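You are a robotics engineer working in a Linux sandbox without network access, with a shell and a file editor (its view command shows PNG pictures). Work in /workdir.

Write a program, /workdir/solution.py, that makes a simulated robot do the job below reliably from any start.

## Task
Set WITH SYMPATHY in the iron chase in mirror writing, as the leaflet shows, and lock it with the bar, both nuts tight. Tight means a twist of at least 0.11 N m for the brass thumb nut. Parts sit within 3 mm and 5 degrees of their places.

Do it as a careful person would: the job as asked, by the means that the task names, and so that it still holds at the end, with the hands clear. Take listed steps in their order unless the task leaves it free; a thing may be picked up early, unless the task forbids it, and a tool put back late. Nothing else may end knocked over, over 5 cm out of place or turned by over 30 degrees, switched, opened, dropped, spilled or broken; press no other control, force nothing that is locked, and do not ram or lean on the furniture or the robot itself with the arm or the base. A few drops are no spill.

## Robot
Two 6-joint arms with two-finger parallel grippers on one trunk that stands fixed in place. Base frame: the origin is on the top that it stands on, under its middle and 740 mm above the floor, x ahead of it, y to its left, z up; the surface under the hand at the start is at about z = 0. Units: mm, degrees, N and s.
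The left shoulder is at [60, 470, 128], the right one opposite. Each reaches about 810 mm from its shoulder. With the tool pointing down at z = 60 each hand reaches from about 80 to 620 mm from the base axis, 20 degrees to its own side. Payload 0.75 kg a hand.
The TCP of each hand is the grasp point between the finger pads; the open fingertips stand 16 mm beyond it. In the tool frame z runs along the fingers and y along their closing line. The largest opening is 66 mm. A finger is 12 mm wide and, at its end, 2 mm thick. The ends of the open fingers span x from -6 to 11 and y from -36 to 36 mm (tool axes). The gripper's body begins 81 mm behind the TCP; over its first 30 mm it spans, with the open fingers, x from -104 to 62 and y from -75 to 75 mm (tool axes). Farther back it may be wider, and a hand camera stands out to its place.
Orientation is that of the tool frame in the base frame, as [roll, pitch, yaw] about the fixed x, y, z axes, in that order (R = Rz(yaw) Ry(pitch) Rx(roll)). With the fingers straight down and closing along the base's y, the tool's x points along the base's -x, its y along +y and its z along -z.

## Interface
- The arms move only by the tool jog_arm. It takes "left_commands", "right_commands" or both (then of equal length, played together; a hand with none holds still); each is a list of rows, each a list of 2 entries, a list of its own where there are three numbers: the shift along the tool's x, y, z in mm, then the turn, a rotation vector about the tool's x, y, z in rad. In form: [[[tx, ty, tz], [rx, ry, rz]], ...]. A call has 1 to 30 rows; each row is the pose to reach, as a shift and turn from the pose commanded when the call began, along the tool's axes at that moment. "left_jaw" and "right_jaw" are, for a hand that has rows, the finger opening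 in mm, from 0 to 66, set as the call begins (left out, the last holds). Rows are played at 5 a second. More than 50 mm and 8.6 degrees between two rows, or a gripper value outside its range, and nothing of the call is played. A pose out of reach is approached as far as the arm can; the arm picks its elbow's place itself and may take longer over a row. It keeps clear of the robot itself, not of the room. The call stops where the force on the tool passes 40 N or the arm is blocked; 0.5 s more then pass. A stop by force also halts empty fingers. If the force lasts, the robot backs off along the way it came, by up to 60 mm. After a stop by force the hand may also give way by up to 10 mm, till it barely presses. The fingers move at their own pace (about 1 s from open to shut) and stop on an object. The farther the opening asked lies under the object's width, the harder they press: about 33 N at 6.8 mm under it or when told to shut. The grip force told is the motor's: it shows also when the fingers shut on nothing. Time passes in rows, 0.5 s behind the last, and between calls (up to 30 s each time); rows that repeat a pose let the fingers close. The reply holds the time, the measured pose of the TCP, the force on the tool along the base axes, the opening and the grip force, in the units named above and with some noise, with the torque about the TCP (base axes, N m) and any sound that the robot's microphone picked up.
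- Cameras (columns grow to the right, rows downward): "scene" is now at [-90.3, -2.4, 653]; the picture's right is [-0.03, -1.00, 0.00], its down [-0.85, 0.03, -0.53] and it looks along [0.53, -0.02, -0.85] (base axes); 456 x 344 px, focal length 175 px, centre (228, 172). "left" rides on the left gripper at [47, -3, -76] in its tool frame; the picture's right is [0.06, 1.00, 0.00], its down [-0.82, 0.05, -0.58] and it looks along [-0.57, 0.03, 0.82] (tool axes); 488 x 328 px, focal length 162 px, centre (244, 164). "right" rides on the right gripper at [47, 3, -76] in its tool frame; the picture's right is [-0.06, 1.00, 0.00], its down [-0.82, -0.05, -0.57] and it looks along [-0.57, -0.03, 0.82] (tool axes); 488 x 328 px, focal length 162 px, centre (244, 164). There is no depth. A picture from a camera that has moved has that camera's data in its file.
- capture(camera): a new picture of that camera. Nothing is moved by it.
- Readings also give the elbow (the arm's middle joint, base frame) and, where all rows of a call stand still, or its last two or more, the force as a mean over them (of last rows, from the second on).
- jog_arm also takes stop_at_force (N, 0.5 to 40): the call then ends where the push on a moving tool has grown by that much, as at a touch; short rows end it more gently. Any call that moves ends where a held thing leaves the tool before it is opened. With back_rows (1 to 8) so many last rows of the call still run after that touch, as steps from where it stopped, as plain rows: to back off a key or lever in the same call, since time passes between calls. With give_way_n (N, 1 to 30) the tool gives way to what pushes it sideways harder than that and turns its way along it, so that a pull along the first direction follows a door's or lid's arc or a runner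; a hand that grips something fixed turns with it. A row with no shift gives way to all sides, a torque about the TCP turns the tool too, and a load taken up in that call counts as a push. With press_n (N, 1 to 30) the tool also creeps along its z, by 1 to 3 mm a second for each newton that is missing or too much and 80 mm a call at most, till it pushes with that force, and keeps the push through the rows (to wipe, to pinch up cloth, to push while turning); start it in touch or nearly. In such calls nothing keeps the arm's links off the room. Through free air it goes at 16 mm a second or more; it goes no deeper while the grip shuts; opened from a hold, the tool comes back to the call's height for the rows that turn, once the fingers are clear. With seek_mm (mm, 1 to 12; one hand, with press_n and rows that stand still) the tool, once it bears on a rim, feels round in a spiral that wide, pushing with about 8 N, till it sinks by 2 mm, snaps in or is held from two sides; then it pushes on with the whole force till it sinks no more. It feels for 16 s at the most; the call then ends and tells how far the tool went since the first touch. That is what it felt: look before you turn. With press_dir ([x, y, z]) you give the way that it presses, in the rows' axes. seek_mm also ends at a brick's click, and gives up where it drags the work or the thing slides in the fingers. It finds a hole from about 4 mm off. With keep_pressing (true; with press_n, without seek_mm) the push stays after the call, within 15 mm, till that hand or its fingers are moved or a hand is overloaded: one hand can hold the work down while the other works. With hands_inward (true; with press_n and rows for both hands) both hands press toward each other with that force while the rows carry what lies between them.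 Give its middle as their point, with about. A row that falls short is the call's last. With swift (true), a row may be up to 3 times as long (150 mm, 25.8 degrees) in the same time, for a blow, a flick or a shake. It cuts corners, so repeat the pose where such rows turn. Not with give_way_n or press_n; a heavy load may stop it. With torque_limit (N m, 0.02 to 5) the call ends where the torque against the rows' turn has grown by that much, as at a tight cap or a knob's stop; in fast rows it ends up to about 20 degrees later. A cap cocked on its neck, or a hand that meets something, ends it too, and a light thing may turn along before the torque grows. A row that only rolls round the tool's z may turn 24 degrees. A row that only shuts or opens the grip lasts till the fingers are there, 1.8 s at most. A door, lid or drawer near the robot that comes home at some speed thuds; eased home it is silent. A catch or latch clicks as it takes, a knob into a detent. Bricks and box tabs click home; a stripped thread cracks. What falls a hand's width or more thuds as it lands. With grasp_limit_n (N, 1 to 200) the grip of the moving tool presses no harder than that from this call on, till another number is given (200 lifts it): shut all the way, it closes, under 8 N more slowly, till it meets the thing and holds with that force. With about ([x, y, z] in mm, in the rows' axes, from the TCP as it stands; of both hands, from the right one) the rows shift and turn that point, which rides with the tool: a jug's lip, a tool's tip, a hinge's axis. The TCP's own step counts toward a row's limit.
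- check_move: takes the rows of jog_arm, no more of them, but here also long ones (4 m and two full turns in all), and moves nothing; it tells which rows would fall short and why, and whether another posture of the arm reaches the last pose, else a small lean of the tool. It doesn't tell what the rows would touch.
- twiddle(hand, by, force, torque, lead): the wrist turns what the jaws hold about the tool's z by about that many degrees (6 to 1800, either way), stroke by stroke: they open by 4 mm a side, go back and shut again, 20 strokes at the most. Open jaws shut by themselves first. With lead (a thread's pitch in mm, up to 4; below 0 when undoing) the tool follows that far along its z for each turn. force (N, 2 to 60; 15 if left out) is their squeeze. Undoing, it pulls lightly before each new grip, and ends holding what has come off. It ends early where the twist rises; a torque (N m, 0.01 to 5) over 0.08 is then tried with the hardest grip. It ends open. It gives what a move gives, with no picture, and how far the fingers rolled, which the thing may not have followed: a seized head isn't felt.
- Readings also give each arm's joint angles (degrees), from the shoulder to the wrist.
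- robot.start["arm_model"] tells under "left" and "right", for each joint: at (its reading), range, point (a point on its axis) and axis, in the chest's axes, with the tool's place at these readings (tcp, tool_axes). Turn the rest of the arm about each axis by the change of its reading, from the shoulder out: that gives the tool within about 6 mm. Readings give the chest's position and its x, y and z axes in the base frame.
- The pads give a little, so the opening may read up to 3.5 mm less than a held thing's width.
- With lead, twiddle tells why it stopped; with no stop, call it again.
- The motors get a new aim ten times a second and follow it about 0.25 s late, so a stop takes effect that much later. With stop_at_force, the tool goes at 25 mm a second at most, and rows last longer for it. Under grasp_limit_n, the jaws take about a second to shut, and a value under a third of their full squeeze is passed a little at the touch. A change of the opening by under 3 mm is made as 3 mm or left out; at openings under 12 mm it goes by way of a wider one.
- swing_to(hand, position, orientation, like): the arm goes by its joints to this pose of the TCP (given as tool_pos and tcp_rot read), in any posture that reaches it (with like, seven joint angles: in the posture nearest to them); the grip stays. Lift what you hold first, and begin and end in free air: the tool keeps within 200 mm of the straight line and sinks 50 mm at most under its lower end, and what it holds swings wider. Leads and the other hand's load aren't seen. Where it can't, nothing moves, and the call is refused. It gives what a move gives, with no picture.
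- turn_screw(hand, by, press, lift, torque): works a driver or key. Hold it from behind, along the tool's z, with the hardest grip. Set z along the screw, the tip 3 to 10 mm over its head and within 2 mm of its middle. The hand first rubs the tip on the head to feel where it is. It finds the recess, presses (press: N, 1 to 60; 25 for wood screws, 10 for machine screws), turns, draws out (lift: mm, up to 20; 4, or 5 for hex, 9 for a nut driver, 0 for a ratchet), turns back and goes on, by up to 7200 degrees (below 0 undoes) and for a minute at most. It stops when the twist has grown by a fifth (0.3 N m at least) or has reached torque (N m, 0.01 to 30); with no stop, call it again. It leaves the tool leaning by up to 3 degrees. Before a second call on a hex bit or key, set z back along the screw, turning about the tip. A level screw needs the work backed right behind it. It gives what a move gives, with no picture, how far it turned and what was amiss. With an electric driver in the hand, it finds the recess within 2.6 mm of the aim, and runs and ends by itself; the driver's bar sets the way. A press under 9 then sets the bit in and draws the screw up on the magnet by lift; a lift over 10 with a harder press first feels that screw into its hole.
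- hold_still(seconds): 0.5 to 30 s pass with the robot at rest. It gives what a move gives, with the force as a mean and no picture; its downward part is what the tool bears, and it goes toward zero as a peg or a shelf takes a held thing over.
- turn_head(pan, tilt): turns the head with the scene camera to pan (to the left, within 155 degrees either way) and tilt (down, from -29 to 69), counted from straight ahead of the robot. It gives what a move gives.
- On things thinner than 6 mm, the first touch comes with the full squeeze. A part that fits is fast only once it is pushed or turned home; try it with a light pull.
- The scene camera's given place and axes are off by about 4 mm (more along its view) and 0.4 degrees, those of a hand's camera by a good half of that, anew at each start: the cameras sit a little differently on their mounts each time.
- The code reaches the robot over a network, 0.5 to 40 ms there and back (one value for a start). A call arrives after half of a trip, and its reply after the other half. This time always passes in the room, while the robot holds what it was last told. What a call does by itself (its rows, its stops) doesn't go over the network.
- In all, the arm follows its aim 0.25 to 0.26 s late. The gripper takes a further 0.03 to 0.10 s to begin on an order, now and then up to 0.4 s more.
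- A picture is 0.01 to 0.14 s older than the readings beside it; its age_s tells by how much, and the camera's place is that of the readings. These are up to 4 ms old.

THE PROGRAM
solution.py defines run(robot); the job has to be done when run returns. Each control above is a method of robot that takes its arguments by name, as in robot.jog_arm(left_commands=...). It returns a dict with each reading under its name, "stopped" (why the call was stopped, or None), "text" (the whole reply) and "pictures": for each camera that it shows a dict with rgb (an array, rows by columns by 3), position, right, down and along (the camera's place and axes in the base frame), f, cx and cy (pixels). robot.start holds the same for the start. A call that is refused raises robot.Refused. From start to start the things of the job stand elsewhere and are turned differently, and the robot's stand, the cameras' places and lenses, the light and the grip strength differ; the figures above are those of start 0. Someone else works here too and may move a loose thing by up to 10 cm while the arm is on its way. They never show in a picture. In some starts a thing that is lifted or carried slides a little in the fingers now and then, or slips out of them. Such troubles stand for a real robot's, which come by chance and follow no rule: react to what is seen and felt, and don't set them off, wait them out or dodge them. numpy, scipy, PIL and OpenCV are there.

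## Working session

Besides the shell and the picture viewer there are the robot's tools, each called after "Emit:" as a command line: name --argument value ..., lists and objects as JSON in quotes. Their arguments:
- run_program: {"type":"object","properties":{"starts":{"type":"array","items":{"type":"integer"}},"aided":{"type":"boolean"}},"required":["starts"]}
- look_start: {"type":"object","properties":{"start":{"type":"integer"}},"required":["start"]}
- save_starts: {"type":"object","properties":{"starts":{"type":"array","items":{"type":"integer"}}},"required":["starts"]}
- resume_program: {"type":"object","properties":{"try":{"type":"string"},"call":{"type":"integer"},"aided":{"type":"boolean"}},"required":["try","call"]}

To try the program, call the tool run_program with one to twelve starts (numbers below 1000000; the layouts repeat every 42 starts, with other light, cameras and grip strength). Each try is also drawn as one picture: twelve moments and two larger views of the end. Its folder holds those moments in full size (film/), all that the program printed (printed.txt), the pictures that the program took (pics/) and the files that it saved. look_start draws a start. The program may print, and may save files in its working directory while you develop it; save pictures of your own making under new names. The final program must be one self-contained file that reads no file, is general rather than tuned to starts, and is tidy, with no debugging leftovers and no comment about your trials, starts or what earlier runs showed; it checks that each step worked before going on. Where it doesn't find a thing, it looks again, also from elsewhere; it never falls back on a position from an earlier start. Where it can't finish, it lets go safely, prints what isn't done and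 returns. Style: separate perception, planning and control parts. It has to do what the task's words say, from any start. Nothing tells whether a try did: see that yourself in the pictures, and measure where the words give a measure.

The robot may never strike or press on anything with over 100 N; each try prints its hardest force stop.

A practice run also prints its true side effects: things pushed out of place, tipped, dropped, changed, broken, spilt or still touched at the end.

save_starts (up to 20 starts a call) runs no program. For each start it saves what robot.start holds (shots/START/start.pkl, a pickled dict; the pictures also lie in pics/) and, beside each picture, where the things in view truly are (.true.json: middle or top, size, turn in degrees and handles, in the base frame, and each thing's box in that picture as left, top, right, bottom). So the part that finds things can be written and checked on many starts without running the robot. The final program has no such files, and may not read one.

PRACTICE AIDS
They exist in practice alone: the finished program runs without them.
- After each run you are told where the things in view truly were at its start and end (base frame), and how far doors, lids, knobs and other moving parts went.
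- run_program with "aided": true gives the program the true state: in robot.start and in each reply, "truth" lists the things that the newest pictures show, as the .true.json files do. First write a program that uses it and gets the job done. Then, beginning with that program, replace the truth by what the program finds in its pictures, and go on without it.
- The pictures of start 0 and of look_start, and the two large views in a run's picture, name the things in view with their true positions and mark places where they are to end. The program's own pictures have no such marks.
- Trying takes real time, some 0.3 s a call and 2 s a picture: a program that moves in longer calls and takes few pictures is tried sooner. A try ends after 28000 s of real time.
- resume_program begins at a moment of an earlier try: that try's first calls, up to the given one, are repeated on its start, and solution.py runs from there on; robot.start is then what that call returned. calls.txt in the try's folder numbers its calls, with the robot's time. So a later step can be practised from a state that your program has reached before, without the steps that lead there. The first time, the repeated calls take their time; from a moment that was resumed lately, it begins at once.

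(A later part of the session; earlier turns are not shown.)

```bash
cd /workdir && cat dev/e_loc.py; ls dev; grep -v '^  view\|stances' runs/047_start3031/dev.txt | cut -c1-200 | sed -n 1,140p
```

```text
# e_loc.py run start hand n : re-runs the calibration on a run's pictures
import sys; sys.path.insert(0,'/workdir/dev')
from state import *
def pictures(run,start,hand):
    L=load(rundir(run,start)); out=[]
    for n,k,r in L:
        if n=='capture': last=r['pictures'].get(k['camera'])
        if n=='note:view' and k['hand']==hand: out.append((last,k['opening'],k['kind']!='held',k))
    return L[0][2],out
def fresh(st,hand):
    sc=sol.Scout(Fake(st)); return sc.arms[hand=='right'].calibration
if __name__=='__main__':
    st,P=pictures(*sys.argv[1:4]); c=fresh(st,sys.argv[3])
    ref=sol.GridFit.refine
    def refine(s,e,cov):
        r=ref(s,e,cov); rays,axis,place,w=s._marks(); d=np.abs((place%20)-10); err=difference(s.view.frame,e)
        print('  marks',len(s.pixels),'w>0',(w>0).sum(),'near line',round(w[d<.6].sum()/w.sum(),2),'count',r[0],'chi',round(err@np.linalg.solve(cov/4,err),1),err*sol.DD,end=' ')
        return r
    sol.GridFit.refine=refine
    for p,o,learn,k in P[:int(sys.argv[4])]:
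        v=c.locate(p,o,learn); print(v.located,v.frame[:3,3].round(0))
    print(c.values[:6]/DEG,c.values[12:15],c.values[15:18]/DEG,c.values[18:21],c.values[21:24]/DEG,c.values[24:])
__pycache__
base.py
build.sh
crop.py
data.py
devhead.py
e_disc.py
e_loc.py
e_start.py
ed.py
efit.py
end.py
grid.py
lg.sh
ov.sh
plot.py
replay.py
sol.py
state.py
unused.py
x_bar0.py
x_close.py
x_drop.py
x_fine.py
x_hold.py
x_nut0.py
x_probe.py
x_push.py
x_roll.py
x_survey.py
xlib.py
leaflet -254.0 206.0
   seed chase [-41.   0.  23.] 0.99 chase(-42.2,0.3,20.3) y-0 t0 m0.85 g474 v7F True
   seed bar [71.  0. 23.] 0.98 bar(71.8,0.3,18.5) y-0 t0 m0.77 g189 v7F True
   seed nut [  79. -128.   23.] 0.55 nut(76.9,-125.8,21.5) y7 t0 m0.85 g131 v7F True
   seed nut [ 19. 168.  23.] 0.51 nut(19.1,169.9,21.5) y-0 t0 m0.84 g119 v7F True
   seed strip [  43. -288.   23.] 0.98 strip(44.9,-290.0,17.4) y-0 t0 m0.94 g236 v7F True
   seed strip [103. 248.  23.] 0.92 strip(102.4,249.0,17.4) y85 t0 m0.80 g214 v7F True
   seed None [-169.   80.   12.] 0.96 H(-169.7,76.5,14.9) y86 t90 m0.72 g103 v7F? True
   seed None [-69. 128.  23.] 0.94 S(-67.0,133.1,22.5) y158 t0 m0.73 g154 v7F True
   seed None [  87. -336.   23.] 0.93 T(86.7,-333.0,22.5) y-37 t0 m0.84 g190 v7F True
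   seed None [ -61. -328.   23.] 0.93 Y(-65.8,-329.9,22.5) y-62 t0 m0.92 g141 v5F True
   seed None [ 103. -228.   23.] 0.92 Y(100.8,-231.0,22.5) y-23 t0 m0.85 g198 v7F True
   seed None [ 91. 164.  23.] 0.91 T(92.0,163.9,22.5) y-29 t0 m0.77 g143 v7F? True
   seed None [-165. -124.   12.] 0.90 A(-167.4,-127.6,11.5) y146 t180 m0.67 g68 v7F? True
   seed None [-133. -428.   12.] 0.90 P(-129.7,-429.1,9.8) y-78 t90 m0.80 g165 v7F? True
   seed None [-133.  188.   23.] 0.90 M(-134.0,196.0,22.5) y5 t0 m0.71 g213 v7F True
   seed None [-141.  392.   12.] 0.88 A(-137.9,387.5,22.5) y149 t0 m0.78 g185 v6F True
   seed None [-21. 424.  12.] 0.87 butterfly(-37.1,420.3,11.5) y-10 t0 m0.84 g221 v7F True
   seed None [131.  -4.  23.] 0.87 I(130.7,-2.7,22.5) y27 t0 m0.76 g127 v7F True
   seed None [-149.  296.   12.] 0.84 W(-151.5,303.2,18.6) y-131 t24 m0.72 g202 v6 True
   seed None [-169. -248.   12.] 0.83 butterfly(-183.1,-242.9,11.5) y-42 t0 m0.86 g223 v7F True
study H(-169.7,76.5,14.9) y86 t90 m0.72 g103 v7F?
   -> H(-170.2,76.8,14.9) y86 t90 m0.55 g64 v8F? Y(-170.3,76.6,14.9) y88 t90 m0.59 g79 v8F?
study T(92.0,163.9,22.5) y-29 t0 m0.77 g143 v7F?
   -> T(91.6,164.2,22.5) y-29 t0 m0.74 g185 v8F T(91.6,164.2,22.5) y-29 t0 m0.74 g185 v8F
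study A(-167.4,-127.6,11.5) y146 t180 m0.67 g68 v7F?
   -> H(-168.1,-128.3,11.0) y16 t90 m0.72 g137 v8F? H(-168.1,-128.3,11.0) y-40 t90 m0.72 g138 v8F?
study P(-129.7,-429.1,9.8) y-78 t90 m0.80 g165 v7F?
   -> P(-129.7,-429.1,9.8) y-67 t90 m0.69 g154 v8F P(-129.7,-429.1,9.8) y-68 t90 m0.69 g155 v8F
bench 
    chase(-42.2,0.3,20.3) y-0 t0 m0.85 g474 v7F 
    bar(71.8,0.3,18.5) y-0 t0 m0.77 g189 v7F 
    nut(76.9,-125.8,21.5) y7 t0 m0.85 g131 v7F 
    nut(19.1,169.9,21.5) y-0 t0 m0.84 g119 v7F 
    strip(44.9,-290.0,17.4) y-0 t0 m0.94 g236 v7F 
    strip(102.4,249.0,17.4) y85 t0 m0.80 g214 v7F 
    S(-67.0,133.1,22.5) y158 t0 m0.73 g154 v7F 
    T(86.7,-333.0,22.5) y-37 t0 m0.84 g190 v7F 
    Y(-65.8,-329.9,22.5) y-62 t0 m0.92 g141 v5F 
    Y(100.8,-231.0,22.5) y-23 t0 m0.85 g198 v7F 
    M(-134.0,196.0,22.5) y5 t0 m0.71 g213 v7F 
    A(-137.9,387.5,22.5) y149 t0 m0.78 g185 v6F 
    butterfly(-37.1,420.3,11.5) y-10 t0 m0.84 g221 v7F 
    I(130.7,-2.7,22.5) y27 t0 m0.76 g127 v7F 
    W(-151.5,303.2,18.6) y-131 t24 m0.72 g202 v6 
    butterfly(-183.1,-242.9,11.5) y-42 t0 m0.86 g223 v7F 
    Y(-170.3,76.6,14.9) y88 t90 m0.59 g79 v8F? 
    T(91.6,164.2,22.5) y-29 t0 m0.74 g185 v8F 
    H(-168.1,-128.3,11.0) y-40 t90 m0.72 g138 v8F? 
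    P(-129.7,-429.1,9.8) y-68 t90 m0.69 g155 v8F
move 0 butterfly(-37.1,420.3,11.5) y-10 t0 m0.84 g221 v7F left cost 0.5 open 44 tilt 0 roll 0 direct
    pick 0.3731809664638274 butterfly(-37.0,420.1,11.5) y-10 t0 m0.89 g45 v0?
    read True butterfly(-37.1,420.3,11.5) y-10 t0 m0.85 g268 v8F
    at t 112.6 [ 0.8  0.4  0.2  0.1 -0.3 -0.2] F [-0.2, 0.8, 1.6] o 44.1 0.1
    shut t 114.9 [ 1.3 -0.1 -0.2  0.2 -0.4 -0. ] F [1.3, 1.2, -0.5] o 28.9 32.6
    held m0.80 n97 0 [-0.74 -0.08 -0.06 -0.08  0.32  0.15] 28.9
    chase True 0 19 21 22 m0.73 [-42.22   0.29] -0.00
    bring[-4.   4.   1.5] t 123.7 [ 1.7 -1.1  0.1 -0.  -0.2  0.2] F [0.7, 0.1, 1.1] o 28.9 32.7
    bring[1.2 3.  1.2] t 124.7 [-1.  -0.5 -1.4  0.2  0.3  0. ] F [-4.4, 5.2, 0.5] o 28.9 33.0
    bring[ 1.2 -2.2  1.5] t 125.9 [-1.   2.1 -1.5  0.7  0.5 -0.2] F [-5.1, 7.8, 0.9] o 28.9 32.7
    bring[1.2 0.9 1.5] t 127.0 [-1.1 -0.9 -1.6  0.2  0.1 -0.1] F [2.3, -4.5, -0.2] o 28.9 33.2
    chase False 1 18 25 25 m0.76 [-42.22  -0.38] 0.06
    rest butterfly(-5.0,-64.5,28.8) y-91 t0 m0.88 g50 v1F [-0.4  -0.78 -0.   -0.   -0.   -0.63]
HOME 0 butterfly [-0.38 -0.09 -0.   -0.   -0.   -0.7 ] t 131.6 cpu 19
move 1 W(-151.5,303.2,18.6) y-131 t24 m0.72 g202 v6 left cost 9.5 open 43 tilt 32 roll 10 [-47.93 223.89  24.91]
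    pick 0.44858945706954234 W(-151.3,303.2,18.8) y-131 t23 m0.77 g42 v0?
      settle [ 0.    0.    0.   -0.16  0.6   0.28] [-0.02  0.01 -0.03 -0.22  0.59  0.2 ] t 146.9 [ 0.1 -0.4  1.7 -0.2  0.1  0.1] F [-0.4, 0.8, -0.7] o 42.8 0.0
    at t 148.7 [ 2.  -1.5  0.8 -0.2  0.2 -0. ] F [0.5, -0.2, 1.0] o 42.8 0.0
      settle [ 0.    0.    0.41  0.13 -0.13 -0.17] [ 0.    0.01  0.21  0.11 -0.21 -0.06] t 150.5 [ 1.4 -0.8  0.1 -0.2  0.2 -0.1] F [-0.2, 0.1, -1.0] o 42.8 0.0
      settle [ 0.    0.    0.   -0.02  0.49 -0.04] [-0.04  0.04 -0.06 -0.03  0.63 -0.04] t 152.2 [ 0.1 -0.2  1.2  0.2  0.6  0. ] F [-0.9, 0.2, -0.9] o 42.8 0.1
    shut t 154.5 [ 0.3 -0.5  1.3  0.1  0.5  0. ] F [-2.5, 1.3, 0.1] o 28.3 32.9
    held m0.63 n89 0 [ 0.07  0.07 -0.18 -0.1   0.1   0.49] 28.3
    down t 161.9 [ 0.5 -0.4  0.2 -0.1 -0.1 -0.3] F [0.6, 0.4, 2.0] o 28.3 32.5
    rest W(-45.6,226.9,22.5) y-64 t0 m0.85 g51 v1F [ 0.35  1.92  0.   -0.    0.   -3.85]
move 1 W(-45.6,226.9,22.5) y-64 t0 m0.85 g51 v1F left cost 0.1 open 44 tilt 0 roll 0 direct
    pick 0.32004803226844475 W(-45.4,227.0,22.5) y-64 t0 m0.81 g48 v0?
    read True W(-45.5,227.0,22.5) y-64 t0 m0.82 g94 v2F
    at t 172.1 [-0.   0.3 -0.1 -0.1 -0.1 -0.4] F [-0.3, -0.5, 2.8] o 44.5 0.1
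    shut t 174.2 [-0.7  0.6 -0.2 -0.1  0.1 -0.4] F [-0.5, 0.8, 0.3] o 28.9 32.6
    held m0.60 n97 0 [ 0.02  0.05  0.06  0.06  0.56 -0.1 ] 28.9
    chase True 0 20 24 23 m0.72 [-42.19  -0.36] 0.06
    bring[-4.   4.1  1.5] t 182.0 [ 0.8  0.2 -0.1  0.1  0.1 -0.1] F [0.5, -0.3, 0.6] o 28.9 33.0
    bring[1.2 3.1 1.2] t 183.0 [-0.6  1.4 -1.4  0.2  0.1  0. ] F [-4.3, 4.5, -0.4] o 28.9 33.2
    bring[ 1.2 -2.2  1.5] t 184.2 [-0.6  2.5 -1.3  0.4  0.3 -0. ] F [-4.5, 6.4, 1.7] o 28.9 33.5
    bring[1.2 1.2 1.5] t 185.3 [-0.7  0.4 -1.9  0.3  0.1 -0.2] F [3.6, -4.9, -0.1] o 28.9 32.7
    chase True 0 23 22 22 m0.79 [-42.17  -0.35] 0.07
    rest W(-5.1,-25.4,28.8) y-90 t0 m0.72 g38 v1F [-0.93  0.56 -0.   -0.   -0.   -0.17]
HOME 1 W [-0.5   2.17 -0.   -0.   -0.   -0.17] t 190.1 cpu 24
move 2 I(130.7,-2.7,22.5) y27 t0 m0.76 g127 v7F left cost 0.2 open 44 tilt 0 roll 0 direct
    pick 0.3611695793895274 I(130.6,-2.8,22.5) y26 t0 m0.87 g32 v0?
    read True I(130.7,-2.8,22.5) y-154 t0 m0.78 g159 v8F
    at t 195.1 [-0.6  0.5 -1.1 -0.2  0.  -0.3] F [-0.7, 0.2, 1.3] o 43.9 0.0
    shut t 197.8 [ 0.1  0.2 -1.6 -0.2 -0.1 -0.3] F [3.8, -3.2, 1.6] o 28.9 32.8
    held m0.64 n50 4 [-0.38  0.04  4.03 -0.    0.97 -0.05] 28.9
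    chase False 1 23 29 29 m0.85 [-41.77   0.17] 0.07
    bring[-4.   6.2  1.5] t 208.5 [-0.4 -0.2  0.6 -0.2 -0.3 -0.1] F [1.0, 0.4, 2.6] o 28.9 33.0
    bring[1.2 5.2 1.2] t 209.7 [-1.5  1.2  0.1  0.1 -0.  -0.1] F [-3.7, 3.3, -0.7] o 28.9 33.1
    chase True 0 39 38 38 m0.87 [-41.78   0.17] 0.07
    rest I(-4.4,-0.8,28.8) y-91 t0 m0.80 g24 v1F [ 0.08 -0.57 -0.    0.   -0.   -0.77]
HOME 2 I [-0.18  5.88 -0.    0.   -0.   -0.77] t 214.3 cpu 25
move 3 T(91.6,164.2,22.5) y-29 t0 m0.74 g185 v8F left cost 0.1 open 44 tilt 0 roll 0 direct
    pick 0.28995002312294177 T(91.8,164.2,22.5) y-29 t0 m0.82 g35 v0?
    read True T(91.7,164.2,22.5) y-29 t0 m0.76 g198 v8F
    at t 220.0 [ 0.2 -0.3  1.1 -0.2 -0.2 -0.1] F [0.5, 0.2, 2.4] o 43.9 0.1
    shut t 222.1 [ 0.6 -0.4  1.4 -0.2 -0.3 -0.1] F [1.8, -0.7, -0.6] o 28.9 32.6
    held m0.67 n63 0 [-0.59  0.06 -0.22  0.07  1.03 -0.09] 28.9
    chase True 0 30 35 35 m0.76 [-41.84   0.2 ] 0.08
    bring[-4.  10.1  1.5] t 229.8 [ 1.4 -0.8  1.7  0.  -0.2  0.1] F [0.2, 0.2, 2.4] o 28.9 32.8
    bring[1.2 9.1 1.2] t 230.9 [-1.1 -1.2  0.7  0.  -0.  -0. ] F [-4.4, 4.0, -0.3] o 28.9 33.2
    bring[ 1.2 -2.2  1.5] t 232.3 [-0.8  2.3 -0.   0.3  0.1 -0.1] F [-4.7, 6.5, 0.3] o 28.9 33.1
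    bring[1.2 1.  1.5] t 233.3 [-0.8 -0.5  0.1  0.1  0.  -0.3] F [2.1, -4.3, 0.1] o 28.9 33.2
    chase True 0 24 25 24 m0.74 [-41.83   0.2 ] 0.08
    rest T(-5.3,9.2,28.8) y-91 t0 m0.73 g28 v1F [-1.39 -0.07 -0.   -0.   -0.   -0.6 ]
HOME 3 T [-1.02  0.43 -0.   -0.   -0.   -0.6 ] t 237.9 cpu 25
move 4 H(-168.1,-128.3,11.0) y-40 t90 m0.72 g138 v8F? left cost 3.8 open 44 tilt 10 roll 0 [-46.   225.    21.95]
    pick 0.5982619053399405 H(-167.9,-128.1,11.0) y-41 t90 m0.53 g10 v0?
      settle [ 0.    0.    0.   -0.54  0.    0.6 ] [-0.    0.07  0.04 -0.45 -0.16  0.78] t 243.5 [ 0.4 -0.1  0.1 -0.5  0.2 -0.2] F [-0.2, -1.3, -0.7] o 43.9 0.1
    at t 245.5 [-0.5 -0.7 -0.1 -0.2 -0.2 -0.1] F [0.7, -0.8, 1.3] o 43.9 0.1
    shut t 247.9 [-0.2 -1.4 -0.5 -0.5 -0.3 -0.1] F [0.8, -1.4, 0.8] o 28.9 32.9
    held m0.67 n70 4 [ 0.01  0.    4.75 -0.03 -9.07  0.18] 28.9
    down t 255.8 [ 0.9  0.1  0.9 -0.3 -0.4 -0.2] F [1.1, -0.3, 1.8] o 28.9 33.2
    rest H(-45.9,225.6,22.0) y99 t90 m0.72 g13 v1F? [ 0.11  0.59  0.   -0.   -0.    0.21]
    read False A(-46.2,225.8,22.5) y-30 t180 m0.85 g19 v1F?
study A(-137.9,387.5,22.5) y149 t0 m0.78 g185 v6F
   -> A(-137.8,387.4,22.5) y149 t0 m0.74 g256 v8F A(-137.8,387.4,22.5) y149 t0 m0.74 g256 v8F
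study A(-46.2,225.8,22.5) y-30 t180 m0.85 g19 v1F?
   -> H(-45.7,224.9,21.3) y150 t179 m0.72 g83 v4? H(-46.2,225.6,22.0) y-41 t90 m0.67 g81 v4F?
move 4 H(-45.7,224.9,21.3) y150 t179 m0.72 g83 v4? left cost 5.3 open 44 tilt 40 roll 0 [-47.04 273.2   23.78]
    pick 0.35727281000225936 H(-45.7,225.0,21.6) y150 t179 m0.78 g21 v0?
    at t 283.6 [ 0.5 -0.1 -0.5  0.1 -0.2  0. ] F [3.7, -2.3, -0.8] o 43.9 0.1
    shut t 285.7 [ 0.3 -0.  -0.2  0.2 -0.2  0.1] F [-0.6, 0.7, 0.5] o 28.9 32.9
    held m0.64 n34 0 [ 0.32 -0.04 -0.3  -0.03  0.05  0.  ] 28.9
    down t 293.9 [-0.3  0.5 -0.1 -0.2  0.  -0.5] F [0.7, 0.3, 0.6] o 28.9 32.8
    rest H(-47.5,276.0,24.8) y-119 t87 m0.87 g28 v1? [-1.47  1.02  2.89 -2.86  1.57  0.15]
study H(-47.5,276.0,24.8) y-119 t87 m0.87 g28 v1?
   -> H(-47.6,275.3,22.5) y60 t180 m0.81 g116 v4F? H(-47.6,275.3,22.5) y60 t180 m0.81 g115 v4F?
move 4 H(-47.6,275.3,22.5) y60 t180 m0.81 g116 v4F? left cost 5.6 open 44 tilt 40 roll 0 [-47.04 223.2   23.78]
    pick 0.3621166028754034 H(-47.5,275.2,22.5) y61 t180 m0.87 g26 v0?
    at t 312.9 [-0.2 -1.3 -0.  -0.2  0.1  0.1] F [0.2, -0.5, 0.9] o 43.9 0.2
      settle [0.   0.   0.   0.17 0.38 0.11] [-0.01  0.03  0.02  0.16  0.35  0.15] t 314.6 [-0.2 -0.1  0.6  0.3  0.2 -0. ] F [-0.7, 0.7, -0.2] o 43.9 0.0
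```

```bash
cd /workdir && grep -v '^  view\|stances\|settle\|    at t\|shut t\|down t' runs/047_start3031/dev.txt | cut -c1-200 | sed -n 108,260p
```

```text
study A(-46.2,225.8,22.5) y-30 t180 m0.85 g19 v1F?
   -> H(-45.7,224.9,21.3) y150 t179 m0.72 g83 v4? H(-46.2,225.6,22.0) y-41 t90 m0.67 g81 v4F?
move 4 H(-45.7,224.9,21.3) y150 t179 m0.72 g83 v4? left cost 5.3 open 44 tilt 40 roll 0 [-47.04 273.2   23.78]
    pick 0.35727281000225936 H(-45.7,225.0,21.6) y150 t179 m0.78 g21 v0?
    held m0.64 n34 0 [ 0.32 -0.04 -0.3  -0.03  0.05  0.  ] 28.9
    rest H(-47.5,276.0,24.8) y-119 t87 m0.87 g28 v1? [-1.47  1.02  2.89 -2.86  1.57  0.15]
study H(-47.5,276.0,24.8) y-119 t87 m0.87 g28 v1?
   -> H(-47.6,275.3,22.5) y60 t180 m0.81 g116 v4F? H(-47.6,275.3,22.5) y60 t180 m0.81 g115 v4F?
move 4 H(-47.6,275.3,22.5) y60 t180 m0.81 g116 v4F? left cost 5.6 open 44 tilt 40 roll 0 [-47.04 223.2   23.78]
    pick 0.3621166028754034 H(-47.5,275.2,22.5) y61 t180 m0.87 g26 v0?
    held m0.75 n34 0 [ 0.1  -0.01  0.4   0.01  0.17 -0.05] 28.9
    rest H(-46.6,228.0,22.9) y-108 t87 m0.90 g30 v1? [-0.62  3.02  0.95 -2.82  0.91  0.33]
study H(-46.6,228.0,22.9) y-108 t87 m0.90 g30 v1?
   -> H(-46.6,228.3,21.1) y-120 t179 m0.70 g85 v4? P(-46.3,229.1,21.2) y-120 t177 m0.63 g63 v4?
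move 4 H(-46.6,228.3,21.1) y-120 t179 m0.70 g85 v4? left cost 5.2 open 44 tilt 39 roll 0 [-47.04 198.2   23.78]
    pick 0.5072334780430733 H(-46.7,228.5,21.4) y-121 t179 m0.76 g20 v0?
    held m0.73 n34 0 [ 0.83 -0.03  0.21 -0.    1.06 -0.04] 28.9
    rest H(-44.5,202.4,24.6) y-134 t87 m0.90 g30 v1? [ 1.54  2.44  2.61 -2.43  2.32 -0.07]
study H(-44.5,202.4,24.6) y-134 t87 m0.90 g30 v1?
   -> H(-44.4,201.8,22.5) y60 t180 m0.82 g119 v4F? Y(-44.5,201.4,22.5) y60 t180 m0.68 g78 v4F?
move 4 H(-44.4,201.8,22.5) y60 t180 m0.82 g119 v4F? left cost 5.5 open 44 tilt 40 roll 0 [-47.8  248.96  23.78]
    pick 0.20260619600031263 H(-44.3,201.9,22.5) y60 t180 m0.85 g27 v0?
    held m0.69 n34 0 [ 0.91  0.03  0.54  0.02  0.88 -0.03] 28.9
    rest H(-45.8,251.6,22.0) y-111 t90 m0.68 g15 v1F? [ 0.2   1.65  0.   -0.    0.   -4.67]
    read False A(-45.5,251.8,22.5) y-155 t180 m0.83 g24 v1F?
    chase True 0 82 82 82 m0.88 [-41.88   0.24] 0.09
    chase True 1 77 82 82 m0.83 [-42.09   0.1 ] -0.03
    chase True 1 39 60 60 m0.77 [-42.57  -0.37] -0.05
    home 0 butterfly(-5.1,-63.9,28.8) y-90 t0 m0.77 g79 v3F? l0.94 [-0.11  0.59 -0.  ] [0.01 0.67 0.  ]
    home 1 W(-5.1,-27.3,28.8) y-90 t0 m0.68 g61 v3F? l1.20 [-0.11  0.37 -0.  ] [-0.09  0.38 -0.  ]
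    home 2 I(-5.0,-6.6,28.8) y-89 t0 m0.60 g28 v3F? l1.22 [-0.12  0.35 -0.  ] [0.18 1.09 0.  ]
    home 3 T(-5.2,8.7,28.8) y-91 t0 m0.68 g58 v3F? l1.13 [-0.26  0.39 -0.  ] [-0.1   0.65 -0.  ]
mend []
study A(-45.5,251.8,22.5) y-155 t180 m0.83 g24 v1F?
   -> A(-45.8,251.7,21.1) y-155 t180 m0.73 g92 v4? P(-44.6,252.3,21.1) y-156 t178 m0.64 g64 v4?
study Y(-65.8,-329.9,22.5) y-62 t0 m0.92 g141 v5F
   -> Y(-65.9,-329.6,22.5) y-62 t0 m0.83 g252 v8F Y(-65.9,-329.6,22.5) y-62 t0 m0.83 g252 v8F
study Y(100.8,-231.0,22.5) y-23 t0 m0.85 g198 v7F
   -> Y(100.8,-230.9,22.5) y-22 t0 m0.74 g207 v8F Y(100.8,-230.9,22.5) y-22 t0 m0.74 g207 v8F
study A(-137.8,387.4,22.5) y149 t0 m0.74 g256 v8F
   -> A(-137.7,387.3,22.5) y149 t0 m0.73 g287 v8F A(-137.7,387.3,22.5) y149 t0 m0.73 g288 v8F
study A(-45.8,251.7,21.1) y-155 t180 m0.73 g92 v4?
   -> A(-45.7,251.8,21.1) y-155 t179 m0.70 g150 v7? P(-44.8,251.9,21.0) y24 t179 m0.59 g94 v7?
study Y(-170.3,76.6,14.9) y88 t90 m0.59 g79 v8F?
   -> H(-170.3,76.7,14.9) y-94 t90 m0.53 g70 v8F? H(-170.2,76.7,14.9) y-93 t90 m0.54 g76 v8F?
move 4 H(-170.2,76.7,14.9) y-93 t90 m0.54 g76 v8F? left cost 8.6 open 37 tilt 30 roll 0 [-25.32 354.02  26.39]
    pick 0.8833013093596741 H(-169.5,77.2,14.9) y-94 t90 m0.77 g21 v0?
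    held m0.72 n34 0 [ 0.29 -0.03  0.76  0.01  0.07 -0.01] 22.0
    rest H(-24.7,351.4,22.0) y101 t90 m0.77 g19 v1F? [-1.68  1.41  0.    0.    0.    0.33]
    read False A(-24.6,351.0,22.5) y-150 t180 m0.85 g24 v1F?
    chase True 1 53 72 72 m0.85 [-42.12   0.33] 0.01
    chase True 0 78 77 77 m0.82 [-42.1    0.25] 0.00
    chase True 1 47 67 67 m0.82 [-42.46  -0.34] -0.02
    home 0 butterfly(-5.0,-64.0,28.8) y-90 t0 m0.79 g84 v3F? l0.95 [-0.07  0.42 -0.  ] [-0.03  0.44  0.  ]
    home 1 W(-4.9,-27.5,28.8) y-90 t0 m0.68 g59 v3F? l1.20 [-0.08  0.09 -0.  ] [-0.01  0.16  0.  ]
    home 2 I(-4.8,-6.6,28.8) y-89 t0 m0.58 g25 v3F? l1.24 [-0.06  0.33 -0.  ] [0.19 0.93 0.  ]
    home 3 T(-5.0,8.4,28.8) y-90 t0 m0.69 g60 v3F? l1.12 [-0.18  0.18 -0.  ] [-0.14  0.24  0.  ]
mend []
study A(-24.6,351.0,22.5) y-150 t180 m0.85 g24 v1F?
   -> H(-24.3,351.9,21.0) y-150 t179 m0.75 g96 v4? Y(-23.8,352.3,21.2) y-150 t180 m0.78 g102 v4?
study Y(-65.9,-329.6,22.5) y-62 t0 m0.83 g252 v8F
   -> Y(-65.8,-329.5,22.5) y-62 t0 m0.80 g280 v8F Y(-65.8,-329.5,22.5) y-62 t0 m0.80 g281 v8F
study Y(100.8,-230.9,22.5) y-22 t0 m0.74 g207 v8F
   -> Y(100.6,-230.6,22.5) y-22 t0 m0.73 g248 v8F Y(100.6,-230.6,22.5) y-22 t0 m0.73 g248 v8F
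study Y(-23.8,352.3,21.2) y-150 t180 m0.78 g102 v4?
   -> Y(-23.8,352.4,21.2) y-150 t180 m0.77 g180 v7? Y(-23.8,352.4,21.2) y30 t180 m0.78 g181 v7?
move 4 A(-45.7,251.8,21.1) y-155 t179 m0.70 g150 v7? left cost 4.4 open 44 tilt 39 roll 0 [-70.08 273.13  24.25]
    pick 0.573523757741722 A(-45.7,251.8,21.6) y-155 t179 m0.83 g24 v0?
    held m0.83 n34 0 [ 0.01 -0.02  0.65 -0.04 -0.16  0.11] 28.9
    rest A(-70.2,275.4,24.0) y-125 t86 m0.85 g28 v1? [-1.21  0.37  1.59 -3.15  2.21  0.21]
study A(-70.2,275.4,24.0) y-125 t86 m0.85 g28 v1?
   -> H(-69.8,275.4,22.5) y-120 t180 m0.82 g116 v4F? Y(-69.8,275.6,22.5) y62 t180 m0.68 g75 v4F?
move 4 H(-69.8,275.4,22.5) y-120 t180 m0.82 g116 v4F? left cost 5.1 open 44 tilt 40 roll 0 [-47.04 223.2   23.78]
    pick 0.12003944751665067 H(-69.9,275.4,22.5) y-120 t180 m0.93 g29 v0?
    held m0.79 n33 0 [ 0.28 -0.03  0.66 -0.01  0.87 -0.07] 28.9
    rest H(-45.8,229.2,22.0) y-117 t90 m0.78 g24 v1F? [ 0.2   4.16  0.   -0.    0.    0.51]
    read False H(-44.7,231.1,22.5) y60 t180 m0.91 g31 v1F?
move 4 H(-45.8,229.2,22.0) y-117 t90 m0.78 g24 v1F? left cost 5.5 open 44 tilt 40 roll 0 [-47.87 198.92  24.23]
    pick 0.5064911232186263 H(-45.7,228.7,22.0) y-117 t90 m0.73 g35 v0?
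    held m0.76 n79 0 [ 1.07  0.06 -0.14  0.01  0.75  0.03] 28.9
    rest H(-46.2,201.4,22.5) y-154 t0 m0.79 g39 v1F? [-0.18  1.38  0.    0.    0.   -3.52]
    read False H(-46.1,201.3,22.5) y26 t0 m0.82 g42 v1F
    chase True 1 61 77 77 m0.89 [-42.01   0.29] 0.09
    chase True 1 76 82 82 m0.83 [-42.18   0.03] -0.01
    chase True 1 19 40 39 m0.64 [-42.54  -1.11] -0.07
    home 0 butterfly(-5.0,-64.0,28.8) y-90 t0 m0.78 g82 v3F? l0.95 [ 0.02  1.22 -0.  ] [0.04 1.24 0.  ]
    home 1 W(-5.1,-27.8,28.8) y-90 t0 m0.67 g55 v3F? l1.20 [-0.12  0.66 -0.  ] [-0.07  0.71  0.  ]
    home 2 I(-4.9,-6.5,28.8) y-88 t0 m0.60 g29 v3F? l1.22 [-0.14  0.93 -0.  ] [0.36 2.16 0.  ]
    home 3 T(-5.0,7.6,28.3) y-91 t6 m0.75 g71 v3? l1.15 [-0.29 -1.25 -1.62] [0.25 1.6  0.66]
mend []
Traceback (most recent call last):
  File "solution.py", line 2530, in run
    setter.work()
    ~~~~~~~~~~~^^
  File "solution.py", line 2498, in work
    raise Trouble(f'the {SLOTS[index].shape.name} could not be set')
<run_path>.Trouble: the H could not be set
```

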